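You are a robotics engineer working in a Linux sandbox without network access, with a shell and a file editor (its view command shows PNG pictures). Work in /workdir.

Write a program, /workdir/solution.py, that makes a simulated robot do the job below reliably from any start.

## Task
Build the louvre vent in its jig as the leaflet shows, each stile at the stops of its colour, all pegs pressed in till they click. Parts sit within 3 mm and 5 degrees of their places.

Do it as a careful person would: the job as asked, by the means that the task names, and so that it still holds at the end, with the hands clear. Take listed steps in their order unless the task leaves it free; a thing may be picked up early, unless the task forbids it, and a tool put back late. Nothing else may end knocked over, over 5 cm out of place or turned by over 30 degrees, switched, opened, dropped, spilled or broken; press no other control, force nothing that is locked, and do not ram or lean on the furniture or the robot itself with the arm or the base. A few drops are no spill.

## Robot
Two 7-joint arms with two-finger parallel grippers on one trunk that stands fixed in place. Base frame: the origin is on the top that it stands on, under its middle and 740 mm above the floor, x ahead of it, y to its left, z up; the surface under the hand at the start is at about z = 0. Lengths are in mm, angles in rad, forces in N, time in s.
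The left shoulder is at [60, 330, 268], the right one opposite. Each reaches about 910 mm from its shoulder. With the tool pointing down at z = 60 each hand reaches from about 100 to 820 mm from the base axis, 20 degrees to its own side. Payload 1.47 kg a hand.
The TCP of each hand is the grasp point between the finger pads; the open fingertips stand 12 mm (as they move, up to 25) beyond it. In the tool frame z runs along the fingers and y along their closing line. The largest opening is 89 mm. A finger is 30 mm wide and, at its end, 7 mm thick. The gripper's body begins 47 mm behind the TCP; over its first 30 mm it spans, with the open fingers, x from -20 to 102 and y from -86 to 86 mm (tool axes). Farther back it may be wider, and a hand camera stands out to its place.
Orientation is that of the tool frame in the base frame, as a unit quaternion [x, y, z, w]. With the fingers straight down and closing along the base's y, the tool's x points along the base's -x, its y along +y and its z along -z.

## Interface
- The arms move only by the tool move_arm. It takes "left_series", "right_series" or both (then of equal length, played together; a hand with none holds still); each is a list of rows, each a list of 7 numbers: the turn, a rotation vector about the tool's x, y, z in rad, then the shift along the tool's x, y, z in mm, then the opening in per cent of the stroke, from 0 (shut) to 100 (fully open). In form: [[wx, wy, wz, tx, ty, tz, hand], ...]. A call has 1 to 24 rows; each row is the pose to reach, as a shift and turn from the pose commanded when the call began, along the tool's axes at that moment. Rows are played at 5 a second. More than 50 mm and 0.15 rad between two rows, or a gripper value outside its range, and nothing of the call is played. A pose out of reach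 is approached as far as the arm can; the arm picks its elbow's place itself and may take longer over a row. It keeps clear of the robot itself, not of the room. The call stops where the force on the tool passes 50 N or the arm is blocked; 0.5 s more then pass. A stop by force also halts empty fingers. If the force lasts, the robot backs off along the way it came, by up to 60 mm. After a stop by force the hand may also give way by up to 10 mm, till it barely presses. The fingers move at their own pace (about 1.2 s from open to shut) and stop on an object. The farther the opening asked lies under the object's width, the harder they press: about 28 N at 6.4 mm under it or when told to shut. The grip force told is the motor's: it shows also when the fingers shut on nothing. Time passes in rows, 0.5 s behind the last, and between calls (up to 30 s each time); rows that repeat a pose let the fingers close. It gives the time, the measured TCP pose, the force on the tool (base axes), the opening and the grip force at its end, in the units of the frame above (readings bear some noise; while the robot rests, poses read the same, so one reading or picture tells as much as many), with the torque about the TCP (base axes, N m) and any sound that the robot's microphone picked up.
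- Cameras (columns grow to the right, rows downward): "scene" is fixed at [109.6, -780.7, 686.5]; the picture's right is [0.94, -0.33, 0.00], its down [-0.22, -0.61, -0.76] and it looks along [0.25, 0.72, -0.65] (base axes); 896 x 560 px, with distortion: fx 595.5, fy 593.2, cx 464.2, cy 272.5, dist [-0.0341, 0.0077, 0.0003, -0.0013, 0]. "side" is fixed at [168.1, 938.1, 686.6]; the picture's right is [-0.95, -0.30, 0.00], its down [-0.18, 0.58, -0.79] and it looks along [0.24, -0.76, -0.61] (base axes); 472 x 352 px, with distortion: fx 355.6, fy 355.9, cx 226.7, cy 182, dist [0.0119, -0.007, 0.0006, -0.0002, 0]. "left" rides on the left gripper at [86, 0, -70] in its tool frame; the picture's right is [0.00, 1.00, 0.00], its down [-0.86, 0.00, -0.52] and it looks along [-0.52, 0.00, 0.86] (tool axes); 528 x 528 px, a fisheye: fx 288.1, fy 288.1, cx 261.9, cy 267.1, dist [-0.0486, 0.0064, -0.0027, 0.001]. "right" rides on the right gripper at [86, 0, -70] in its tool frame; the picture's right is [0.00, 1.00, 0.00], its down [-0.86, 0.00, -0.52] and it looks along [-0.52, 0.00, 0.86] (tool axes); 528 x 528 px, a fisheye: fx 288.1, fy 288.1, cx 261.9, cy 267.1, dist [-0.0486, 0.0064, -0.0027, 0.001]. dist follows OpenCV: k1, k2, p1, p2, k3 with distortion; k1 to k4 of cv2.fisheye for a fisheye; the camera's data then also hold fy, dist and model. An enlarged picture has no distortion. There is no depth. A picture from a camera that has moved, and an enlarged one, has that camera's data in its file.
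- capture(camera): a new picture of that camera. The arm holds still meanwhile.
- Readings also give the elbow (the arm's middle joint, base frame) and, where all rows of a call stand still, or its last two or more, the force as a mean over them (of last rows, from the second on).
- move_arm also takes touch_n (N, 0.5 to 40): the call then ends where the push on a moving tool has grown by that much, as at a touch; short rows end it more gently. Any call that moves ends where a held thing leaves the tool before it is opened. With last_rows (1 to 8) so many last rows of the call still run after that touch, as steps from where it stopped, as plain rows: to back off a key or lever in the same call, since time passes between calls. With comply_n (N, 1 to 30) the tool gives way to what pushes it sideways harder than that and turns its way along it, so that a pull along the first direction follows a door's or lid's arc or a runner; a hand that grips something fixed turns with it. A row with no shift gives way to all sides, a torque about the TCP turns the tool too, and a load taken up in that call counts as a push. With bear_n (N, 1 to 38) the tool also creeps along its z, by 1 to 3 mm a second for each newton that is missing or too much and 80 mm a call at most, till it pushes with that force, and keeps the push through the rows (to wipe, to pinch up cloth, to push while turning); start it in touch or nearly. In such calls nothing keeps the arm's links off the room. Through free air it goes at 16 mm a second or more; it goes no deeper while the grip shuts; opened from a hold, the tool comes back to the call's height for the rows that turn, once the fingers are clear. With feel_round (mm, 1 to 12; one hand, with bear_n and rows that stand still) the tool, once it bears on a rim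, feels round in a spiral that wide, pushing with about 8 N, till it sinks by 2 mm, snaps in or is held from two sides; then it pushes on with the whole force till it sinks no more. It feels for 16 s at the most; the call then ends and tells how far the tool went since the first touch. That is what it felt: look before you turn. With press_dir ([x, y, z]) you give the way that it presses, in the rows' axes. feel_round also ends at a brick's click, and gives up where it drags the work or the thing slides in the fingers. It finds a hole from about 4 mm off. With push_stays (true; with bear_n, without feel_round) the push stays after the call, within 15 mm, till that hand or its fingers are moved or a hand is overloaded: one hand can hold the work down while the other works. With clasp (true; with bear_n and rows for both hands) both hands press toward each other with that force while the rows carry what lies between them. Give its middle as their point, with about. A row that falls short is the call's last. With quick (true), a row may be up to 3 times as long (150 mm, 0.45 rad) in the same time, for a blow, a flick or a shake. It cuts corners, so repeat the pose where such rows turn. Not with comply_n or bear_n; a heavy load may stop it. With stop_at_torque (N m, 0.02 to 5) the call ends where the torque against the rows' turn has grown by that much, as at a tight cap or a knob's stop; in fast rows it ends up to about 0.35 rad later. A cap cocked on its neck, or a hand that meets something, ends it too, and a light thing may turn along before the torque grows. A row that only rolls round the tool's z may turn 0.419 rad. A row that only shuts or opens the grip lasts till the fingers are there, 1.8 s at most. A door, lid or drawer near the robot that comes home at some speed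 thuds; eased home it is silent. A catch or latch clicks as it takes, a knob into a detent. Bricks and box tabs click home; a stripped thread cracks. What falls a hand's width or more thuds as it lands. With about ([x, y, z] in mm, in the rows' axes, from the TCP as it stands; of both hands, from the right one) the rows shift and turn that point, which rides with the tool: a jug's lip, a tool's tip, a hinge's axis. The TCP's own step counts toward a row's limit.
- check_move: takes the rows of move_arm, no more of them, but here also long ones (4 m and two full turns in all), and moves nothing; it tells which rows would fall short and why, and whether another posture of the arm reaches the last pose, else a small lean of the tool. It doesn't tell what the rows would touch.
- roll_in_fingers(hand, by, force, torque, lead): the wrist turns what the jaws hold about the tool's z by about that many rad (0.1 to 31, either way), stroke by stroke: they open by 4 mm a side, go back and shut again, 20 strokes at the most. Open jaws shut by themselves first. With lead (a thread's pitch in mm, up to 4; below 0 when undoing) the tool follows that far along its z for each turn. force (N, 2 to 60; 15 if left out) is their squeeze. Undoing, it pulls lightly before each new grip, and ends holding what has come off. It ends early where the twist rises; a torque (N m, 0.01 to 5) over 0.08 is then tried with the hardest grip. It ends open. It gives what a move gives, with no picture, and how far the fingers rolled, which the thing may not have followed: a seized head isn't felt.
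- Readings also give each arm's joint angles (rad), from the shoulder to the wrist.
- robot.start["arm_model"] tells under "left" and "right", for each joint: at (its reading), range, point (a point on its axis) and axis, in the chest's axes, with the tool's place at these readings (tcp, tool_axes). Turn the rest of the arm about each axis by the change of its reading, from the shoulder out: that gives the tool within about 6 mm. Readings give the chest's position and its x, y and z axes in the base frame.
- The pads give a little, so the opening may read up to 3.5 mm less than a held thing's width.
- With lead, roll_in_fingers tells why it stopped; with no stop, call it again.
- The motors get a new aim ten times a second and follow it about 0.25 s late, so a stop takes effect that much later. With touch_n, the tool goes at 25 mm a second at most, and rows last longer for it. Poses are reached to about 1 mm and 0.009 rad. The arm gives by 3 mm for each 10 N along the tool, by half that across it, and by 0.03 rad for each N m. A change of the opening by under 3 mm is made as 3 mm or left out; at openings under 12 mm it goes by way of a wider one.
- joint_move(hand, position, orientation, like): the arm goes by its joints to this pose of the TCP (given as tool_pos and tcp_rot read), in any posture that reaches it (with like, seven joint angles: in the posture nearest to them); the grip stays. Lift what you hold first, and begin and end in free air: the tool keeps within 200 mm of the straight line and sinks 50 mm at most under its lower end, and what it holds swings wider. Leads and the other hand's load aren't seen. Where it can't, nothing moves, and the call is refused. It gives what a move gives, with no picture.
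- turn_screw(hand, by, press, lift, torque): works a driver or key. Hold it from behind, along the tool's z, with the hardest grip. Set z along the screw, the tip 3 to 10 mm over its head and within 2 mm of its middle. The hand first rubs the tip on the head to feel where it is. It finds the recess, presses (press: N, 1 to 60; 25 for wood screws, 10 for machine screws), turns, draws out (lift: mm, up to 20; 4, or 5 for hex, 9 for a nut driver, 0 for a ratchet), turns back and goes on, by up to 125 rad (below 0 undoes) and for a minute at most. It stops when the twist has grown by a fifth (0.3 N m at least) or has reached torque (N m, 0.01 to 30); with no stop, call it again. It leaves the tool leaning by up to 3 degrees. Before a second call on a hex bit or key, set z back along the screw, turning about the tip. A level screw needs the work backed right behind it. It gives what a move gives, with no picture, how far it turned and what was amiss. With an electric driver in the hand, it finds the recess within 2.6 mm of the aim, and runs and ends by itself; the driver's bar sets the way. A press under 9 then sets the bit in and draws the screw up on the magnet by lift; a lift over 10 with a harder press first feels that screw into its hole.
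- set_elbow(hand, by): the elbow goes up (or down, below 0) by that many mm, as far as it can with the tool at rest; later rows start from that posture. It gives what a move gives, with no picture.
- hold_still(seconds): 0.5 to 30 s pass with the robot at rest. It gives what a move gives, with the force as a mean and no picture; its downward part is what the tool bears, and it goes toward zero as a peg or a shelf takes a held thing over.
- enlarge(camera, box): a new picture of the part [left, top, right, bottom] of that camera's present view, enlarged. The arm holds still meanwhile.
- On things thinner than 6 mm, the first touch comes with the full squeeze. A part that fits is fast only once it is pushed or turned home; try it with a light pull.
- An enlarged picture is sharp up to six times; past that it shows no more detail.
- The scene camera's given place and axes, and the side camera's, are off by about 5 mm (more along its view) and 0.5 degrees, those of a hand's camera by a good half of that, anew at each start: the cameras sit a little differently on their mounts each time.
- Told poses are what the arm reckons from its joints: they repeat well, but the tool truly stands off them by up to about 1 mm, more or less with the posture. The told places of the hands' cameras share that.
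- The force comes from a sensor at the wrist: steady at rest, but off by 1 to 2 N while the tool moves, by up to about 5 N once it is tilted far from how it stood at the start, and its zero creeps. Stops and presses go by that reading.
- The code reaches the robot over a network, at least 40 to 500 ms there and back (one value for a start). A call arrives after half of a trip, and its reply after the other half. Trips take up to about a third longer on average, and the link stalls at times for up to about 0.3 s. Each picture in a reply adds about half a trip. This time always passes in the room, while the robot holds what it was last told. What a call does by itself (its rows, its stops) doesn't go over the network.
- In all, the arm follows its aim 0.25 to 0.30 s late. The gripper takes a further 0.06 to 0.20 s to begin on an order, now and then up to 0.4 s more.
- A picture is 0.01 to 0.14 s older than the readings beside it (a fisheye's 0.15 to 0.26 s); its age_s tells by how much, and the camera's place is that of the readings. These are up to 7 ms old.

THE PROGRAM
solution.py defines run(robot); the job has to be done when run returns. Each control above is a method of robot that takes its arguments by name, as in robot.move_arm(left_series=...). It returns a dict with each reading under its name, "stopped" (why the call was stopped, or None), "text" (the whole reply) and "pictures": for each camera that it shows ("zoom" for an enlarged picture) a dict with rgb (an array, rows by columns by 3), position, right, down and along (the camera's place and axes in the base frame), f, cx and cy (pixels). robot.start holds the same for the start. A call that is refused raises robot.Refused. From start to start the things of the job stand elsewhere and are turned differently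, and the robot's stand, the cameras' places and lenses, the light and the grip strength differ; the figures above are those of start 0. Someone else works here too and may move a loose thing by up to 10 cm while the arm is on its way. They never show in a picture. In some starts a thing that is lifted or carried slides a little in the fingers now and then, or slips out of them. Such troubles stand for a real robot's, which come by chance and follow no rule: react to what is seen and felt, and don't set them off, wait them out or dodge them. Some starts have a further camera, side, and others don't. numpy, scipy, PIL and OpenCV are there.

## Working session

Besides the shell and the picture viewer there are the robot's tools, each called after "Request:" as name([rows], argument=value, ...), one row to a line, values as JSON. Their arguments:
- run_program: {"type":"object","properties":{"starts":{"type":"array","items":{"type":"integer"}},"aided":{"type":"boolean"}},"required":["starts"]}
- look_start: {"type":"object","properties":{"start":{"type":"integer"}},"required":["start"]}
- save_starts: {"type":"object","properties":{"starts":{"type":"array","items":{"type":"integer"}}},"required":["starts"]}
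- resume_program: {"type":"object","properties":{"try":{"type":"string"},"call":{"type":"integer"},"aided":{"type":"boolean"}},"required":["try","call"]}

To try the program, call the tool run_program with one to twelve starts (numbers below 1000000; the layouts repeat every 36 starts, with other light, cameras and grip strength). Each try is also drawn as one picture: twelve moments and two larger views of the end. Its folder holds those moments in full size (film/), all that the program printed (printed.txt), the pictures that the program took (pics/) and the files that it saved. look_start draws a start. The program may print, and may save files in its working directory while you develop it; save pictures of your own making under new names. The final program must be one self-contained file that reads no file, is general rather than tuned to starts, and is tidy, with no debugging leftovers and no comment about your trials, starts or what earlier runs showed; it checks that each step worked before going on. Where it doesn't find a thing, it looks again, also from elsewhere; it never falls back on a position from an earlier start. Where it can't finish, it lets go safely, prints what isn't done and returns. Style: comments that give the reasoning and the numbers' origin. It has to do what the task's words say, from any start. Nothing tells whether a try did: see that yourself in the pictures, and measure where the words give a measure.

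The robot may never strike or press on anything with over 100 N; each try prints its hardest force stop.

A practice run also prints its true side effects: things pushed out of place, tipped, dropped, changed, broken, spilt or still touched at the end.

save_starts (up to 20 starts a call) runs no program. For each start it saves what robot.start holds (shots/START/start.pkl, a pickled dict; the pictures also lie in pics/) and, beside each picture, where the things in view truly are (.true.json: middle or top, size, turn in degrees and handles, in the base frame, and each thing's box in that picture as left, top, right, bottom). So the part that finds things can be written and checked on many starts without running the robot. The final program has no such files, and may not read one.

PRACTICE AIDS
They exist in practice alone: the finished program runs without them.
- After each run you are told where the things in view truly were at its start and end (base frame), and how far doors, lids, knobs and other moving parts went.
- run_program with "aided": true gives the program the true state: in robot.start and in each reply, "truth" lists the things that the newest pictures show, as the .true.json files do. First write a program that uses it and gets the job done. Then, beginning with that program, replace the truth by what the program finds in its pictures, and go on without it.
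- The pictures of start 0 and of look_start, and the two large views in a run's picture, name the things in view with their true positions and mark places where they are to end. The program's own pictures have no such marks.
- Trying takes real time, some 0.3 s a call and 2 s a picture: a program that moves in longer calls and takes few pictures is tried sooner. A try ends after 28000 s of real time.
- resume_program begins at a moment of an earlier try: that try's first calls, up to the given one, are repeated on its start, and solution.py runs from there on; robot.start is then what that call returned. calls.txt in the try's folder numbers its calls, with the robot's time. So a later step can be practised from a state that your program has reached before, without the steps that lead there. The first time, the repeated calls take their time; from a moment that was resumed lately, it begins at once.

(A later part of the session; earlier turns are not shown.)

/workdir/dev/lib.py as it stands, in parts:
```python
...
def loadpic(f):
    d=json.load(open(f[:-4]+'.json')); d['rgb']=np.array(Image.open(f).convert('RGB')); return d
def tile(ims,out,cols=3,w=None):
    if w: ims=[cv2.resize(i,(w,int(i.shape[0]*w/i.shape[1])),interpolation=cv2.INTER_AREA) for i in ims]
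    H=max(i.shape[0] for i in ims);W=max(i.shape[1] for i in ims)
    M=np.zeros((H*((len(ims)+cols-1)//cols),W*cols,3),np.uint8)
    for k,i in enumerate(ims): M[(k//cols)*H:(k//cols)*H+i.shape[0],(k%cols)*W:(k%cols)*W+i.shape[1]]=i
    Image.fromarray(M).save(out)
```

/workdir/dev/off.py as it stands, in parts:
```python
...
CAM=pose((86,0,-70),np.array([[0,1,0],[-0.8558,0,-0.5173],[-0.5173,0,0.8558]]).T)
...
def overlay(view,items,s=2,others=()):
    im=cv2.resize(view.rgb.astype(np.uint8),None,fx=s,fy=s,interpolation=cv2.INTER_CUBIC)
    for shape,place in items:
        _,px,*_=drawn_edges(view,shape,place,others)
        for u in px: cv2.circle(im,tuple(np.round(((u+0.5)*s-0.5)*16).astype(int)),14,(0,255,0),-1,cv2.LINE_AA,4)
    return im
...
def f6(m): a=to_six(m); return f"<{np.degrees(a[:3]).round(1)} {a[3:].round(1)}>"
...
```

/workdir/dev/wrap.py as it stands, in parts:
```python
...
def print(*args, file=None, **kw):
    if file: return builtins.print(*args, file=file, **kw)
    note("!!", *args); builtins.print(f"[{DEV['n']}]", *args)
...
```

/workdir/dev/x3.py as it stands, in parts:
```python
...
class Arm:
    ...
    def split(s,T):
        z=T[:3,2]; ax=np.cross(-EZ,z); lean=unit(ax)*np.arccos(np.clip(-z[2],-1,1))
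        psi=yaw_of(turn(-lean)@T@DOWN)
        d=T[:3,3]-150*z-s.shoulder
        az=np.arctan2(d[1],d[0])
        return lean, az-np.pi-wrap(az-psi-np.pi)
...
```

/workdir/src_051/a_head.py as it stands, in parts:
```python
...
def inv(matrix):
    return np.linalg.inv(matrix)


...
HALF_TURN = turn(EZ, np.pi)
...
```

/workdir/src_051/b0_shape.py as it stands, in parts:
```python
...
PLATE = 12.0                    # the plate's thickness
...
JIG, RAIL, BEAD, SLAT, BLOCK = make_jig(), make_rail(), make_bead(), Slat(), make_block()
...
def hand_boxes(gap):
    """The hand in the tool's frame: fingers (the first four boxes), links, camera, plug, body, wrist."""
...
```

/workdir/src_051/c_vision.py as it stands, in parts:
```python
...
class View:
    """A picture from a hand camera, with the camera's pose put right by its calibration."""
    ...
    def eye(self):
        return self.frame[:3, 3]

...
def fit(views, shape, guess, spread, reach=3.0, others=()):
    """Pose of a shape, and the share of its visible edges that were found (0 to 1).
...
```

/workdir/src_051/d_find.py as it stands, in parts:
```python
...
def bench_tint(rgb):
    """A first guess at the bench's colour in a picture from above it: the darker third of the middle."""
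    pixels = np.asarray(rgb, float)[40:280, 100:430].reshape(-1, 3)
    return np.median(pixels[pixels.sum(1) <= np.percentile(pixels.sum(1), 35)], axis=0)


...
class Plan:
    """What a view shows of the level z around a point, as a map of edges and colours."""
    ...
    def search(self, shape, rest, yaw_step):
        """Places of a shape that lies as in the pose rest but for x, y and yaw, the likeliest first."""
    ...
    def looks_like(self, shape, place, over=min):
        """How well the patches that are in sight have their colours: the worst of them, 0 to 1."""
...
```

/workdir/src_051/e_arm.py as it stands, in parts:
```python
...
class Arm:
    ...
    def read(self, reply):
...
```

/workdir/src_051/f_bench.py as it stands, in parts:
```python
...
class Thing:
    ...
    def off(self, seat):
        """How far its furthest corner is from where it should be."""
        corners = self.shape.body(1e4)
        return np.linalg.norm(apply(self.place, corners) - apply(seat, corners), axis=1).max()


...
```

View /tmp/m.png

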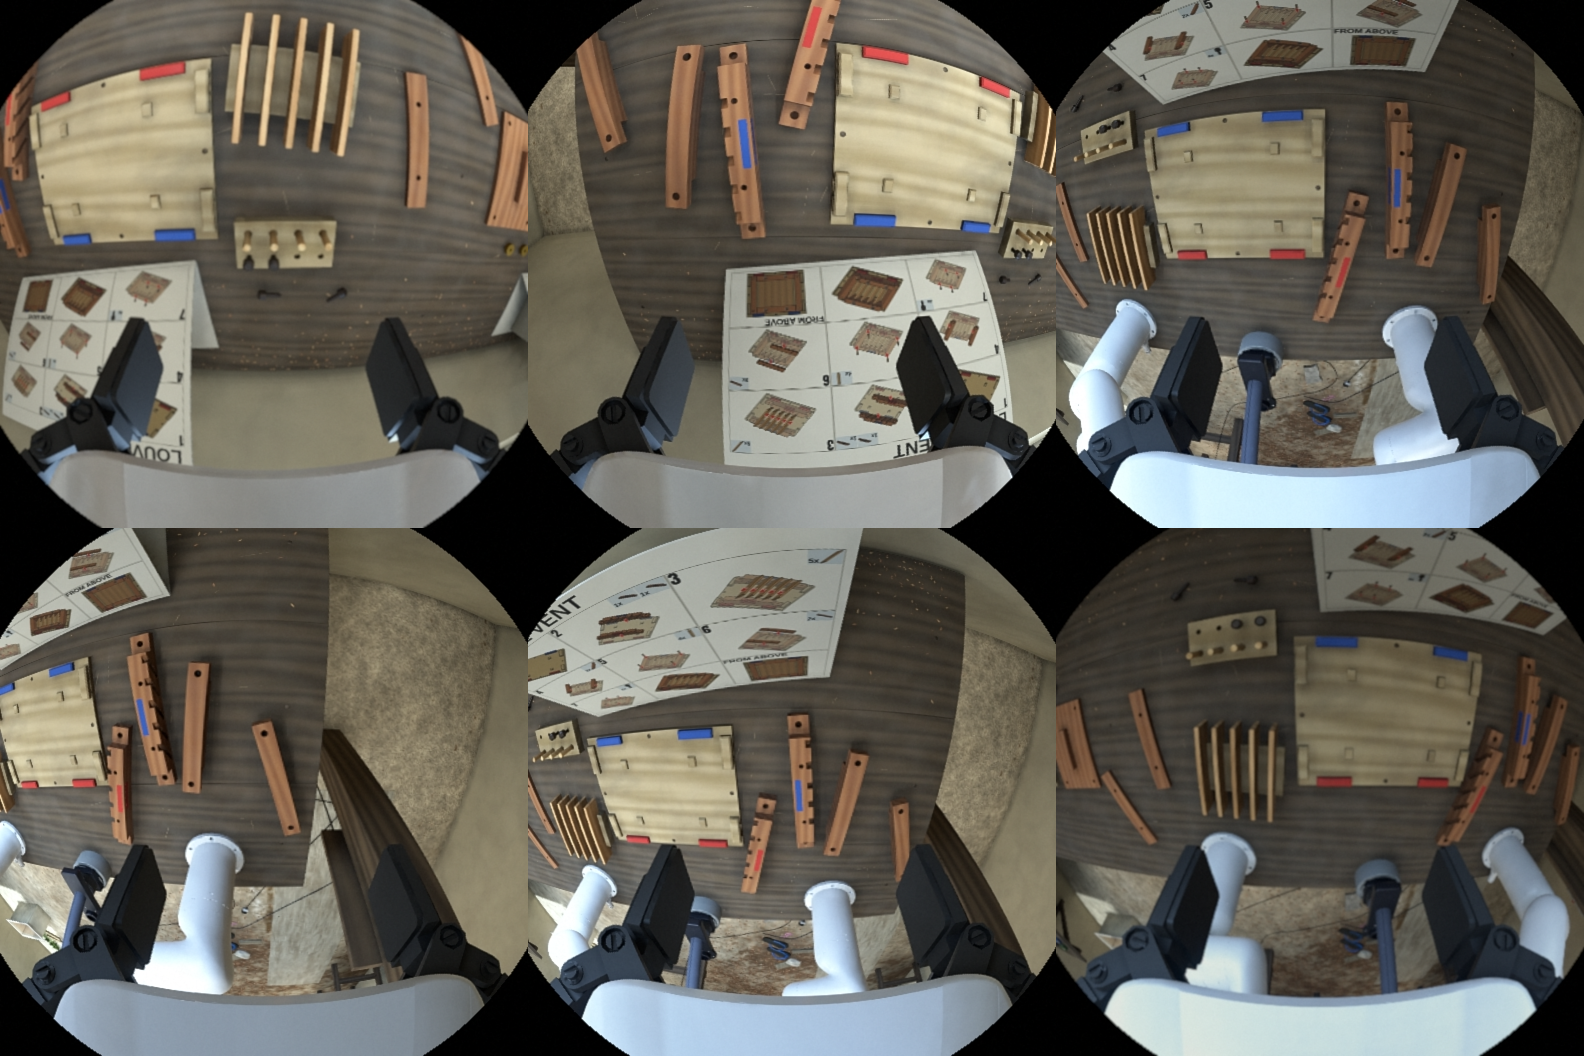

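```bash
cd /workdir && cat src/e_arm.py
```

```text
# ---------------------------------------------------------------------------------------------
# One arm. It takes and gives poses in the jig's frame, once it has been told where that is.
# ---------------------------------------------------------------------------------------------

class Arm:
    WRIST = 220.0       # the wrist lies about this far behind the TCP
    GIVE = np.array([0.15, 0.15, 0.3])      # mm for each newton, along the tool's axes

    def __init__(self, robot, side):
        self.robot, self.side = robot, side
        self.origin, self.mount = np.eye(4), np.eye(4)
        self.clicks = 0
        self.read(robot.start)
        self.aim, self.trust, self.opening = self.told, 1, self.gap
        chest = pose(robot.start["chest position"], np.array(robot.start["chest axes"]).T)
        model = robot.start["arm_model"][side]
        self.told_shoulder = apply(chest, model["point"][1])
        self.told_neighbour = apply(chest, robot.start["arm_model"]["left" if side == "right" else "right"]["point"][1])
        self.sense = float(np.sign(model["axis"][0][2]))        # one arm is the other's mirror image
        picture = robot.start["pictures"][side]
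        self.tint = bench_tint(picture["rgb"])
        self.first_view = self.view_of(picture)
        self.camera = inv(self.told) @ self.first_view.told
        self.load = self.grip = None        # the thing in the fingers, and the tool's pose in it
        self.width = 0.0                    # what the opening read when it was gripped
        self.taken_from = None

    def read(self, reply):
        def reading(name):
            return np.array(reply[f"{self.side}_{name}"], float)

        self.told = pose(reading("tool_pos"), Rotation.from_quat(reading("tcp_rot")).as_matrix())
        self.force, self.gap, self.elbow = reading("force"), float(reading("finger_gap")), reading("elbow")
        self.joints = reading("joint angles")
        self.stopped, self.fell_short = reply["stopped"], "out of reach" in reply["text"]
        self.clicks += any(sound in str(reply.get("heard")) for sound in ("snap", "click"))

    @property
    def tool(self):
        return inv(self.origin) @ self.told

    @property
    def aimed(self):
        return inv(self.origin) @ self.aim

    @property
    def shoulder(self):
        return apply(inv(self.origin), self.told_shoulder)

    def posture(self, tool):
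        """The tool's lean, its yaw, the last joint's twist, and the wrist as seen from the shoulder.

        The last joint ends where the camera points back at the shoulder, so the yaw is counted
        on from the opposite side: a way between two such yaws never passes that end.
        """
        fingers = tool[:3, 2]
        lean = unit(np.cross(-EZ, fingers)) * np.arccos(np.clip(-fingers[2], -1, 1))
        wrist = tool[:3, 3] - self.WRIST * fingers - self.shoulder
        outward = np.arctan2(wrist[1], wrist[0]) - np.pi
        twist = wrap(yaw_of(turn(-lean) @ tool @ DOWN) - outward)
        return lean, outward + twist, twist, wrist

    def cramp(self, tool):
        """By how many mm a pose lies too near the shoulder; below 0 if it does not.

        check_move finds an upright tool in reach from about 190 mm off the shoulder. But once the
        wrist's bending joint (by the arm's model, 247 mm behind the TCP and 76 mm aside) is within
        168 mm of it, the elbow is bent to its end and swings far out. An arm that stands well to
        the jig's right has furniture there.
        """
        fingers = tool[:3, 2]
        behind = tool[:3, 3] - 247 * fingers - self.shoulder
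        joint = behind - 76 * unit(behind - fingers * (fingers @ behind))
        folded = 168 - np.linalg.norm(np.maximum(joint, (-np.inf, -np.inf, 0)))
        return max(172 - np.hypot(*self.posture(tool)[3][:2]), folded if self.hemmed else -np.inf)

    @property
    def hemmed(self):
        return self.shoulder[1] < -200

    def strain(self, tool):
        """How awkward a pose is: 0 in the middle of the arm's ranges, infinite well outside."""
        _, _, twist, wrist = self.posture(tool)
        cramp, far = self.cramp(tool), np.linalg.norm(wrist)
        spot = apply(self.origin, wrist + self.shoulder)[:2]
        near = min(np.linalg.norm(spot - self.told_neighbour[:2]), np.linalg.norm(spot) + 70)
        # check_move finds an upright tool in reach up to about 710 mm off the shoulder. It keeps
        # the wrist some 200 mm from the other shoulder, and 130 from the pole between them.
        if cramp > 0 or far > 745 or abs(twist) > 2.9 or near < 200:
            return np.inf
        return (max(0, 78 + cramp) / 30 + max(0, 38 + cramp) / 10 + max(0, far - 520) / 50
                + max(0, abs(twist) - 2) * 3 + abs(twist) / 10 + max(0, 290 - near) / 20
                + max(0, tool[:3, 2] @ self.outward(tool) - 0.15) * 3)

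    def outward(self, tool):
        return unit((tool[:3, 3] - self.shoulder) * (1, 1, 0))

    def drawn_in(self, tool):
        """The pose with the fingers no longer leaning away from the shoulder. Leaning that way they
        line up with the forearm, and a tool that is led round that line ends with its wrist flipped."""
        outward = self.outward(tool)
        angle = max(0, np.arctan2(tool[:3, 2] @ outward, -tool[2, 2]))
        drawn = pose(tool[:3, 3]) @ turn(np.cross(EZ, outward), angle) @ pose(rotation=tool[:3, :3])
        return drawn if self.strain(drawn) < np.inf else tool

    def blend(self, start, end, part):
        """The pose that part of the way (0 to 1) from start to end."""
        (lean0, yaw0), (lean1, yaw1) = self.posture(start)[:2], self.posture(end)[:2]
        return (pose(start[:3, 3] + part * (end[:3, 3] - start[:3, 3])) @ turn(lean0 + part * (lean1 - lean0))
                @ turn(EZ, yaw0 + part * (yaw1 - yaw0)) @ DOWN)

    def between(self, poses, stride, swing):
        """Poses from the first to the last, by way of the others, at most stride mm and swing rad apart."""
        path = []
        for start, end in zip(poses, poses[1:]):
            (lean0, yaw0), (lean1, yaw1) = self.posture(start)[:2], self.posture(end)[:2]
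            angle = np.hypot(np.linalg.norm(lean1 - lean0) * 1.3, yaw1 - yaw0)
            count = int(np.ceil(max(apart(start, end) / stride, angle / swing, 1)))
            path += [self.blend(start, end, (k + 1) / count) for k in range(count)]
        return path

    def rows(self, path):
        rows, last = [], np.zeros(3)
        for tool in path:
            spin, way = np.split(to_six(inv(self.aimed) @ tool), 2)
            # Past half a turn a rotation vector flips, and the arm would read that as turning back.
            last = min(spin, spin - 2 * np.pi * unit(spin), key=lambda vector: np.linalg.norm(vector - last))
            rows.append([*last.tolist(), *way.tolist(), min(100.0, self.opening / FULL_GAP * 100)])
        return {self.side + "_series": rows}

    def detour(self, start, end):
        """Half way between two poses, but 380 mm from the shoulder: clear of the arm's own foot."""
        hub = self.blend(start, end, 0.5)
        out = hub[:2, 3] - self.shoulder[:2]
        return shift(*(380 * unit(out) - out)) @ hub

    def can_follow(self, poses):
        path = self.between([self.aimed, *poses], 2000, 1.2)
        try:
            return "fall short" not in self.robot.check_move(**self.rows(path))["text"]
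        except self.robot.Refused:
            return False

    def reaches(self, poses):
        """Whether the arm gets to the first pose, straight or round about, and on through the others."""
        return self.can_follow(poses) or self.can_follow([self.detour(self.aimed, poses[0]), *poses])

    def move(self, *poses, opening=None, stride=40.0, **how):
        """Go through the poses. False if a touch, a force or the end of its reach stopped the arm."""
        self.opening = self.opening if opening is None else float(opening)
        path = self.between([self.aimed, *poses], stride, 0.12)
        for first in range(0, len(path), 24):
            part = path[first:first + 24]
            self.read(self.robot.move_arm(**self.rows(part), **how))
            # Rows count from the last aim, which is not told. It is known as long as moves run
            # to their end; after a stop it is guessed from the pose and the force. Each pose
            # reached in free air then refines it: their mean evens out the joints' coarse steps.
            self.aim = self.origin @ part[-1]
            if self.stopped or "bear_n" in how:
                self.aim, self.trust = self.told @ shift(*(-self.GIVE * (self.force @ self.told[:3, :3]))), 0
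            elif self.fell_short or (apart(self.aim, self.told) > 4 and np.linalg.norm(self.force) < 6):
                self.fell_short |= apart(self.aim, self.told) > 8
                self.aim, self.trust = self.told, 0
            elif np.linalg.norm(self.force) < 3 and not how:
                self.trust = min(self.trust + 1, 6)
                self.aim = self.aim @ from_six(to_six(inv(self.aim) @ self.told) / self.trust)
            if self.load and self.gap < self.width - 3:
                raise Gone(f"the {self.load.shape.name} slipped out of the fingers")
            if self.stopped or self.fell_short:
                return False
        return True

    def set_gap(self, opening):
        self.move(self.aimed, opening=opening)

    def raise_elbow(self):
        """Turns of the tool drag the elbow aside and down, until joints come to their ends."""
        wrist = apply(self.told, (0, 0, -self.WRIST)) - self.told_shoulder
        elbow = self.elbow - self.told_shoulder
        aside = unit(np.cross(EZ, wrist)) @ unit(elbow - unit(wrist) * (unit(wrist) @ elbow))
        if abs(aside) > (0.25 if self.hemmed else 0.35):
            self.read(self.robot.set_elbow(hand=self.side, by=250))

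    def sweep(self, *poses, opening=None):
        """A long move. A swinging arm leaves its elbow behind, where it may meet the room, so
        the elbow is raised each time the wrist has gone about half a radian round the shoulder,
        and every few rows where room is short."""
        path, part = self.between([self.aimed, *poses], 40, 0.12), []
        for tool in path:
            part.append(tool)
            start, end = self.posture(self.aimed)[3][:2], self.posture(tool)[3][:2]
            swung = np.linalg.norm(end - start) > 0.45 * np.linalg.norm(start)
            if tool is path[-1] or swung or (self.hemmed and len(part) >= (4 if self.cramp(tool) > -60 else 8)):
                before = self.aimed
                if not self.move(*part, opening=opening):
                    if self.stopped:
                        trouble = Trouble(f"the {self.side} hand was stopped on its way: {self.stopped}")
                        self.move(before)
                        self.raise_elbow()
                        raise trouble
                    return
                self.raise_elbow()
                part = []

    @property
    def wound(self):
        """The upper arm has rolled over, the wrist has flipped, or the last joint is a turn off its
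        reckoned twist. The joints then work near their ends."""
        return (abs(self.joints[2]) > 2 or abs(self.joints[4]) > 1.6 or self.joints[5] < 0
                or abs(self.joints[6] + self.sense * self.posture(self.tool)[2]) > 2.2)

    def roll_back(self):
        """Turn the last joint off its end. There, the tool's pose does not tell which of its ends that is."""
        beyond = self.joints[6] - np.clip(self.joints[6], -2, 2)
        if beyond:
            path = [self.aimed @ turn(EZ, -self.sense * beyond * part) for part in np.linspace(0.125, 1, 8)]
            self.read(self.robot.move_arm(**self.rows(path)))
            self.aim, self.trust = self.told, 0

    def unwind(self):
        """Bring the joints to the middle of their ranges, with the tool where it is, high up."""
        _, _, twist, wrist = self.posture(self.tool)
        like = [self.sense * float(np.arctan2(wrist[1], wrist[0])), 0, 0, 2.0, 0, 1.5, -self.sense * float(twist)]
        self.read(self.robot.joint_move(hand=self.side, position=self.told[:3, 3].tolist(), like=like,
                                        orientation=Rotation.from_matrix(self.told[:3, :3]).as_quat().tolist()))
        self.aim, self.trust = self.told, 0

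    def view_of(self, picture):
        fingers = [(self.tool @ middle, half + 1.0) for middle, half in hand_boxes(self.gap)[:7]]
        return View(picture, inv(self.origin), self.mount, fingers, self.tint)

    def look(self, points=None):
        """A new picture; an enlarged one of the points, if some are given."""
        if points is None:
            return self.view_of(self.robot.capture(camera=self.side)["pictures"][self.side])
        pixels = self.first_view.project(apply(inv(self.tool @ self.camera), points))
        width = self.first_view.rgb.shape[1]
        half = np.clip(np.ptp(pixels, axis=0).max() / 2 + 15, width / 12, width / 3)
        middle = np.clip((pixels.min(0) + pixels.max(0)) / 2, half + 1, width - half - 1)
        frame = np.round(np.r_[middle - half, middle + half]).astype(int).tolist()
        return self.view_of(self.robot.enlarge(camera=self.side, box=frame)["pictures"]["zoom"])
```

```bash
cd /workdir && cat src/c_vision.py; cat dev/lib.py; ls shots | tr '\n' ' '; grep -n "JIG" src/b0_shape.py
```

```text
# ---------------------------------------------------------------------------------------------
# Measuring: a shape's edges are drawn into a picture and pulled onto the edges seen there
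# ---------------------------------------------------------------------------------------------

class View:
    """A picture from a hand camera, with the camera's pose put right by its calibration."""

    def __init__(self, picture, world, mount, blockers, tint):
        self.rgb = np.asarray(picture["rgb"], np.float32)
        # Edges are sought in a log-like scale, so that they count alike in light and in shade.
        self.log = np.log(self.rgb + 25)
        axes = np.array([picture["right"], picture["down"], picture["along"]], float).T
        left, _, right = np.linalg.svd(axes)
        self.told = pose(picture["position"], left @ right)
        self.frame = world @ self.told @ mount
        self.focal = np.array([picture["f"], picture.get("fy") or picture["f"]], float)
        self.centre = np.array([picture["cx"], picture["cy"]], float)
        self.fisheye = picture["dist"] if picture.get("model") == "fisheye" else None
        self.blockers, self.tint = list(blockers), tint

    @property
    def eye(self):
        return self.frame[:3, 3]

    def bend(self, angle):
        return angle * np.polyval([*self.fisheye[::-1], 1], angle ** 2)

    def project(self, local):
        """Pixels of points given in the camera's own frame."""
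        if self.fisheye is None:
            plane = local[..., :2] / np.maximum(local[..., 2:], 1e-3)
        else:
            off = np.maximum(np.hypot(local[..., 0], local[..., 1]), 1e-9)
            angle = np.minimum(np.arctan2(off, local[..., 2]), 1.5)
            plane = local[..., :2] * (self.bend(angle) / off)[..., None]
        return plane * self.focal + self.centre

    def pixels(self, points):
        return self.project(apply(inv(self.frame), points))

    def inside(self, pixels, margin=3):
        height, width = self.rgb.shape[:2]
        within = ((pixels >= margin) & (pixels < (width - margin, height - margin))).all(-1)
        if self.fisheye is not None:
            within &= np.linalg.norm((pixels - self.centre) / self.focal, axis=-1) < FISHEYE_RIM
        return within

    def sees(self, points):
        """Which points lie in the picture and are not behind the robot's own hand."""
        return self.inside(self.pixels(points)) & ~hidden(points, self.eye, self.blockers)

    def brightness(self, points):
        return self.sample(self.rgb, self.pixels(points)).mean(-1)

    def sample(self, image, pixels):
        grid = pixels.reshape(len(pixels), -1, 2).astype(np.float32)
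        values = cv2.remap(image, grid, None, cv2.INTER_LINEAR, borderMode=cv2.BORDER_REPLICATE)
        return values.reshape(*pixels.shape[:-1], -1)


def hidden(points, eye, boxes):
    """Which points have one of the boxes (pose, half sizes) between them and the eye."""
    behind = np.zeros(points.shape[:-1], bool)
    for box, half in boxes:
        start, end = apply(inv(box), points), apply(inv(box), eye)
        way = end - start
        way[np.abs(way) < 1e-9] = 1e-9
        low, high = (-half - start) / way, (half - start) / way
        enter, leave = np.minimum(low, high).max(-1), np.maximum(low, high).min(-1)
        behind |= (enter < leave) & (leave > 0) & (enter < 1)
    return behind


def edge_candidates(view, pixels, tangents, reach):
    """For each pixel, the three strongest edges across its tangent: offsets and strengths."""
    normals = tangents[:, ::-1] * (1, -1)
    across = np.arange(-np.ceil(reach) - 3, np.ceil(reach) + 3.1, 0.5)
    grid = (pixels[:, None, None] + across[None, :, None, None] * normals[:, None, None]
            + np.arange(-2, 2.1)[None, None, :, None] * tangents[:, None, None])
    profile = view.sample(view.log, grid).mean(2)
    slope = np.linalg.norm(ndimage.gaussian_filter1d(profile, 1.6, axis=1, order=1), axis=2) * 2
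    before, here, after = slope[:, 4:-6], slope[:, 5:-5], slope[:, 6:-4]
    peaks = np.where((here >= before) & (here > after), here, 0)
    offsets = across[5:-5] + 0.25 * (before - after) / np.minimum(before - 2 * here + after, -1e-9)
    best = np.argsort(-peaks, axis=1)[:, :3]
    peaks = np.take_along_axis(peaks, best, 1)
    offsets = np.where(peaks > 0, np.take_along_axis(offsets, best, 1), 0)
    # Wood grain and noise stay under 0.02 a pixel; true edges mostly reach 0.06 and more.
    return normals, offsets, peaks ** 2 / (peaks ** 2 + 0.04 ** 2)


def drawn_edges(view, shape, place, others):
    """The shape's edge points that the view shows: the points, their pixels and tangents."""
    points, tangents = shape.edges(apply(inv(place), view.eye))
    world = apply(place, points)
    pixels = view.pixels(world)
    along = view.pixels(apply(place, points + 0.1 * tangents)) - pixels
    scale = view.focal[0] / np.linalg.norm(world - view.eye, axis=1)
    keep = (view.sees(world) & ~hidden(world, view.eye, others)
            & (np.linalg.norm(along, axis=1) > 0.03 * scale))
    return points[keep], pixels[keep], unit(along[keep]), scale[keep], np.abs(tangents[keep] @ shape.axis) > 0.9


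def edge_marks(view, pixels, tangents, width):
    """How well an edge shows within about width pixels of each pixel, 0 to 1."""
    if not len(pixels):
        return np.zeros(0)
    _, offsets, strengths = edge_candidates(view, pixels, tangents, 2.5 * width.max())
    return (strengths * np.exp(-0.5 * (offsets / width[:, None]) ** 2)).max(1)


def share_of(marks, lengthwise):
    """A bar that has slid along itself still has its long edges, so its cross edges count as much."""
    groups = [group for group in (marks[lengthwise], marks[~lengthwise]) if len(group) > 5]
    return np.mean([group.mean() for group in groups]) if groups else 0.0


def overshoot(view, shape, place, others):
    """1 where a face that should be plain is cut by a step: the thing ends short of its drawing."""
    pairs = apply(place, shape.plain)
    shown = (view.sees(pairs) & ~hidden(pairs, view.eye, [*others, *shape.solids(place, -0.25)])).all(1)
    if not shown.any():
        return 0.0
    ends = view.sample(view.log, view.pixels(pairs[shown])).mean(-1)
    return np.clip((np.abs(ends[:, 0] - ends[:, 1]).max() - 0.2) / 0.2, 0, 1)


def fit(views, shape, guess, spread, reach=3.0, others=()):
    """Pose of a shape, and the share of its visible edges that were found (0 to 1).

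    spread is how far the pose may be off the guess (three turns and three shifts in the shape's
    axes), reach how far from the drawn edges to look (mm). The pull narrows round by round, so
    that a strong edge nearby draws the shape in at first, but does not bias the result.
    """
    spread = np.maximum(np.asarray(spread, float), 1e-6)
    steps = np.array([1e-4] * 3 + [1e-2] * 3)
    six = np.zeros(6)
    for narrow in (1.0, 0.5, 0.2, 0.0):
        found, lengthwise = [], []
        for view in views:
            points, pixels, tangents, scale, along = drawn_edges(view, shape, guess @ from_six(six), others)
            if len(points):
                lengthwise.append(along)
                width = np.maximum(0.6 * reach * narrow * scale, 0.9)
                normals, offsets, strengths = edge_candidates(view, pixels, tangents, 2.5 * width.max())
                levels = (pixels * normals).sum(1)[:, None] + offsets
                found.append((view, points, normals, levels, strengths, width[:, None]))
        if sum(len(entry[1]) for entry in found) < 12:
            return guess, 0.0
        for _ in range(5):
            matrix, vector, marks = np.diag(spread ** -2.0), -six / spread ** 2, []
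            places = [guess @ from_six(six + step) for step in (0 * six, *np.diag(steps))]
            for view, points, normals, levels, strengths, width in found:
                back = inv(view.frame)
                drawn = np.array([(view.project(apply(back @ place, points)) * normals).sum(1)
                                  for place in places])
                slopes = (drawn[1:] - drawn[0]).T / steps
                misses = levels - drawn[0][:, None]
                pulls = strengths * np.exp(-0.5 * (misses / width) ** 2)
                miss = np.take_along_axis(misses, pulls.argmax(1)[:, None], 1)[:, 0]
                weight = pulls.max(1) / width[:, 0] ** 2
                matrix += slopes.T @ (slopes * weight[:, None])
                vector += slopes.T @ (miss * weight)
                marks.append(pulls.max(1))
            six = six + np.linalg.solve(matrix, vector)
    place, share = guess @ from_six(six), share_of(np.concatenate(marks), np.concatenate(lengthwise))
    return place, share * (1 - 0.4 * np.mean([overshoot(view, shape, place, others) for view in views]))


def best_fit(views, shape, guesses, spread, reach, others=(), enough=0.8):
    """The best fit from several guesses. The earlier ones are likelier, so a later one has to be
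    clearly better, and is not even tried once a fit is good enough."""
    best = None
    for guess in guesses:
        result = fit(views, shape, guess, spread, reach, others)
        if best is None or result[1] > best[1] + 0.03:
            best = result
        if best[1] > enough:
            break
    return best
import json,glob,os,sys
from PIL import Image
import numpy as np, cv2
np.set_printoptions(precision=2,suppress=True,linewidth=160)
def loadpic(f):
    d=json.load(open(f[:-4]+'.json')); d['rgb']=np.array(Image.open(f).convert('RGB')); return d
def tile(ims,out,cols=3,w=None):
    if w: ims=[cv2.resize(i,(w,int(i.shape[0]*w/i.shape[1])),interpolation=cv2.INTER_AREA) for i in ims]
    H=max(i.shape[0] for i in ims);W=max(i.shape[1] for i in ims)
    M=np.zeros((H*((len(ims)+cols-1)//cols),W*cols,3),np.uint8)
    for k,i in enumerate(ims): M[(k//cols)*H:(k//cols)*H+i.shape[0],(k%cols)*W:(k%cols)*W+i.shape[1]]=i
    Image.fromarray(M).save(out)
0 1 10 11 12 13 14 15 16 17 18 19 2 3 4 5 6 7 8 9 301:JIG, RAIL, BEAD, SLAT, BLOCK = make_jig(), make_rail(), make_bead(), Slat(), make_block()
```

```bash
cd /workdir && cat > dev/jig1.py <<'EOF'
exec(open('/workdir/dev/off.py').read())
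run=sys.argv[1]
ims=[]
for f in sorted(glob.glob(f'/workdir/runs/{run}/pics/*.png'))[:9]:
    if 'scene' in f or 'side' in f: continue
    p=loadpic(f); side=f.split('_')[-1][:-4]
    tint=bench_tint(loadpic(f'/workdir/runs/{run}/pics/000_{side}.png')['rgb'])
    v=View(p,np.eye(4),np.eye(4),[],tint)
    tool=v.told@inv(CAM); v.blockers=[(tool@m,h+1) for m,h in hand_boxes(88.8)[:7]]
    plan=Plan(v,v.eye+100*v.frame[:3,2],420,PLATE,2.0)
    print(os.path.basename(f),tint,v.eye)
    for guess in itertools.islice(plan.search(JIG,np.eye(4),0.04),2):
        guess=max(guess,guess@HALF_TURN,key=lambda place: plan.looks_like(JIG,place,np.mean))
        place,share=fit([v],JIG,guess,[0.005,0.005,0.04,5,5,4],5)
        print('  ',f6(guess),f6(place),round(share,2),round(plan.looks_like(JIG,place,np.mean),2))
        ims.append(overlay(v,[(JIG,place)],1))
    ims.append(np.clip(plan.rgb,0,255).astype(np.uint8))
tile(ims,'/tmp/m.png',4,420)
EOF
python3 dev/jig1.py 051_start35; grep -n "def make_jig" -A32 src/b0_shape.py
```

```text
000_left.png [81. 75. 66.] [315.3 231.5 379.4]
   <[ 0.   0.  -0.2] [365.3  15.4   0. ]> <[ 0.1 -0.1  0. ] [364.   17.7   4.6]> 0.7 0.0
   <[0.  0.  4.6] [359.3 187.4   0. ]> <[0.1 0.2 4.1] [357.4 187.    3.1]> 0.21 0.0
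000_right.png [71. 65. 56.] [ 334.  -189.9  378.4]
   <[ 0.   0.  -0.2] [359.7  20.1   0. ]> <[ 0.1  0.3 -0.1] [360.1  17.6   3.1]> 0.73 0.0
   <[0.  0.  2.3] [ 365.7 -169.9    0. ]> <[0.5 0.1 3.2] [ 365.6 -169.    -0.4]> 0.24 0.45
015_right.png [71. 65. 56.] [ 484.8 -131.1  450.1]
   <[ 0.   0.  -0.2] [367.2  15.4   0. ]> <[ 0.3 -0.  -0.2] [367.4  13.4   2.6]> 0.75 0.0
   <[0. 0. 0.] [ 369.2 -168.6    0. ]> <[-0.  -0.2  0.2] [ 367.5 -167.5    3. ]> 0.3 0.0
022_right.png [71. 65. 56.] [ 485.3 -430.   449. ]
   <[0. 0. 0.] [ 369.2 -154.2    0. ]> <[0.2 0.1 0.3] [ 369.  -159.2    2.6]> 0.31 0.0
027_right.png [71. 65. 56.] [ 624.9 -231.7  450.3]
   <[ 0.   0.  -0.2] [367.3  18.3   0. ]> <[ 0.3 -0.  -0.3] [367.9  14.7   2.4]> 0.73 0.0
   <[ 0.   0.  -0.2] [ 365.3 -165.7    0. ]> <[-0.2 -0.6 -0.7] [ 367.5 -167.5    5. ]> 0.31 0.0
042_left.png [81. 75. 66.] [485.9 129.9 450.6]
   <[ 0.   0.  -0.2] [370.3  14.1   0. ]> <[-0.3  0.   0. ] [370.4  13.9   5.5]> 0.71 0.0
   <[0. 0. 0.] [368.3 190.1   0. ]> <[-0.1 -0.   0.3] [369.9 187.1   5.2]> 0.26 0.0
047_left.png [81. 75. 66.] [487.3 429.6 450.2]
   <[0. 0. 0.] [367.6 185.7   0. ]> <[-0.  -0.4 -0.4] [370.7 191.4   5.5]> 0.3 0.0
   <[ 0.   0.  -2.5] [365.6  15.7   0. ]> <[-0.3 -0.   0. ] [370.3  15.9   6.1]> 0.72 0.0
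169:def make_jig():
170-    jig = Shape("jig")
171-    jig.rectangle(-125, 125, -152, 152, PLATE)
172-    jig.solid(-125, 125, -152, 152, 0, PLATE)
173-    for a in (-1, 1):
174-        jig.ring(116 * a, 0, PLATE, 3.75)
175-        jig.ring(0, 142 * a, PLATE, 3.75)
176-        for b in (-1, 1):
177-            jig.patch("blue" if a > 0 else "red", 113 * a, 118 * a, 68 * b, 112 * b, PLATE + 10)
178-            for x0, x1, y0, y1, height in ((107.5, 123.5, 60, 120, 10), (50, 110, 132.5, 150.2, 10),
179-                                           (55, 74.5, 65 - 5 * b, 79 - 5 * b, 6)):
180-                for inset, z in ((0, 0), (0, height - 2.5), (2.5, height)):     # chamfered stops
181-                    corners = (a * (x0 + inset), a * (x1 - inset), b * (y0 + inset), b * (y1 - inset))
182-                    jig.rectangle(*corners, PLATE + z, 4.0)
183-                    if z:
184-                        jig.solid(*corners, PLATE, PLATE + z)
185-    return jig
186-
187-
188-def make_stile(colour, grooved):
189-    """x along it, the way the grooves rise; grooved is the sign of y on the grooves' side."""
190-    stile = Shape(colour + " stile")
191-    stile.rectangle(-101.5, 101.5, -16, 16, 40)
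192-    stile.rectangle(-132, 132, -16, 16, 0)
193-    stile.solid(-101.5, 101.5, -16, 16, 0, 40)
194-    stile.solid(-132, 132, -16, 16, 0, 20)
195-    stile.rectangle(-30, 30, -2 * grooved, -12 * grooved, 40)
196-    stile.patch(colour, -25, 25, -6 * grooved, -8 * grooved, 40)
197-    stile.flanks("brown", 110, 16, 4, 14)
198-    stile.patch("brown", -100, 100, -8, 8, 0)
199-    stile.plain_strip(-45, 45, 0, 0)
200-    stile.plain_strip(-80, 80, -16 * grooved, 20)
201-    for a in (-1, 1):
```

```bash
cd /workdir && grep -n "looks_like\|\.patches(" src/*.py | cut -c1-170; sed -n 345,402p src/f_bench.py
```

```text
src/d_find.py:105:        patches = [(colour, spots[::1 + len(spots) // 8]) for colour, spots in self.patches(shape, rest)]
src/d_find.py:134:    def looks_like(self, shape, place, over=min):
src/d_find.py:136:        patches, marks = self.patches(shape, place), []
src/f_bench.py:257:                guess = max(guess, guess @ HALF_TURN, key=lambda place: plan.looks_like(JIG, place, np.mean))
src/f_bench.py:259:                if share > 0.55 and plan.looks_like(JIG, place, np.mean) > 0.3:
src/f_bench.py:402:                looks = plan.looks_like(shape, thing.place)
src/f_bench.py:512:        return plan.looks_like(shape, thing.place, min if thing.standing and not shape.symmetric else np.mean)
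    # ----- The loose parts

    def guesses_for(self, view, thing):
        """Poses near a resting thing's own to start fits from, since a fit may catch a wrong edge."""
        shape = thing.shape
        if not isinstance(shape, Peg):
            offsets = ((0, 0), (0, 3.5), (0, -3.5), (6, 0), (-6, 0), (0, 7), (0, -7))
            return [thing.place @ shift(x, y) for x, y in offsets]
        if thing.standing or thing.views:
            return [thing.place @ shift(x, y) for x, y in itertools.product((0, 2.5, -2.5), repeat=2)]
        # A lying peg rolls, and its shadow is as dark as itself: it is searched for anew.
        plan, middle = Plan(view, thing.middle, 1.1 * shape.length, thing.middle[2], 0.6), shift(z=shape.length / 2)
        finds = []
        for rest in RESTS[shape]:
            places = itertools.islice(plan.search(shape, rest.pose, 0.07), 4)
            finds += [place @ middle for place in places if apart(place @ middle, thing.place @ middle) < 15][:1]
        if shape is CORNER_PEG:     # its two ends look much alike
            finds += [place @ turn(EX, np.pi) for place in finds]
        return [place @ shift(y=aside) @ turn(EX, swing) @ inv(middle) for aside in (0, 1.3, -1.3, 2.6, -2.6)
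                for swing in (0, 0.08, -0.08) for place in finds] or [thing.place]

    def measure(self, view, thing, reach, widely=False, but=None):
        """Fit a resting thing anew. Returns its pose and the share of its edges that were found."""
        spin = min(0.1, reach / thing.shape.radius)
        in_hole = isinstance(thing.shape, Peg) and thing.standing
        lean = 0.05 if thing.shape is BUTTON_PEG else 0.003     # a corner peg stands plumb on its broad tip
        tilt, rise = (0.1, 6) if thing.views else (lean, 2) if in_hole else (0.01, 1)
        spread = in_axes_of(thing.place, (tilt, tilt, spin), (reach, reach, rise))
        if thing.shape is SLAT and thing.standing and not thing.views:
            spread[[0, 1, 5]] = 0.06, 0, 0.4 * reach        # its slot in the rack lets it lean, but holds it level
        guesses = self.guesses_for(view, thing) if widely else [thing.place]
        views = [view] + [other for other in thing.views if other is not view]
        return best_fit(views, thing.shape, guesses, spread, reach, self.solids(thing, but))

    def overlaps(self, shape, place, depth=1.5):
        """The things that this one would be sunk into, with its skin or with its very core."""
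        skin, core = apply(place, shape.skin), np.array([middle[:3, 3] for middle, _ in shape.solids(place)])
        return [thing for thing in self.things if (thing.shape, shape) != (RACK, SLAT)
                and ((distances(skin, thing.solids()) < -depth).mean() > 0.03
                     or distances(core, thing.solids()).min() < -1)]

    def look_at(self, arm, thing):
        if isinstance(thing.shape, Peg):
            return arm.look(apply(thing.place, thing.shape.body(1e4) * 1.3))
        return arm.look()

    def search(self, arm, view, shape, centre, radius):
        """Add to the known things what the view shows of this shape."""
        small = isinstance(shape, Peg)
        for rest in RESTS[shape]:
            plan, known = Plan(view, centre, radius, rest.top, 1.25 if small else 2.0), self.solids()
            guesses = (Thing(shape, guess) for guess in plan.search(shape, rest.pose, 0.13 if small else 0.04))
            guesses = (thing for thing in itertools.islice(guesses, 60)
                       if not hidden(np.array([[*thing.middle[:2], rest.top]]), view.eye, known)[0])
            finds = []
            for thing in itertools.islice(guesses, KIT[shape] + 4):
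                thing.place, share = self.measure(view, thing, 2.0 if small else 5.0)
                looks = plan.looks_like(shape, thing.place)
```

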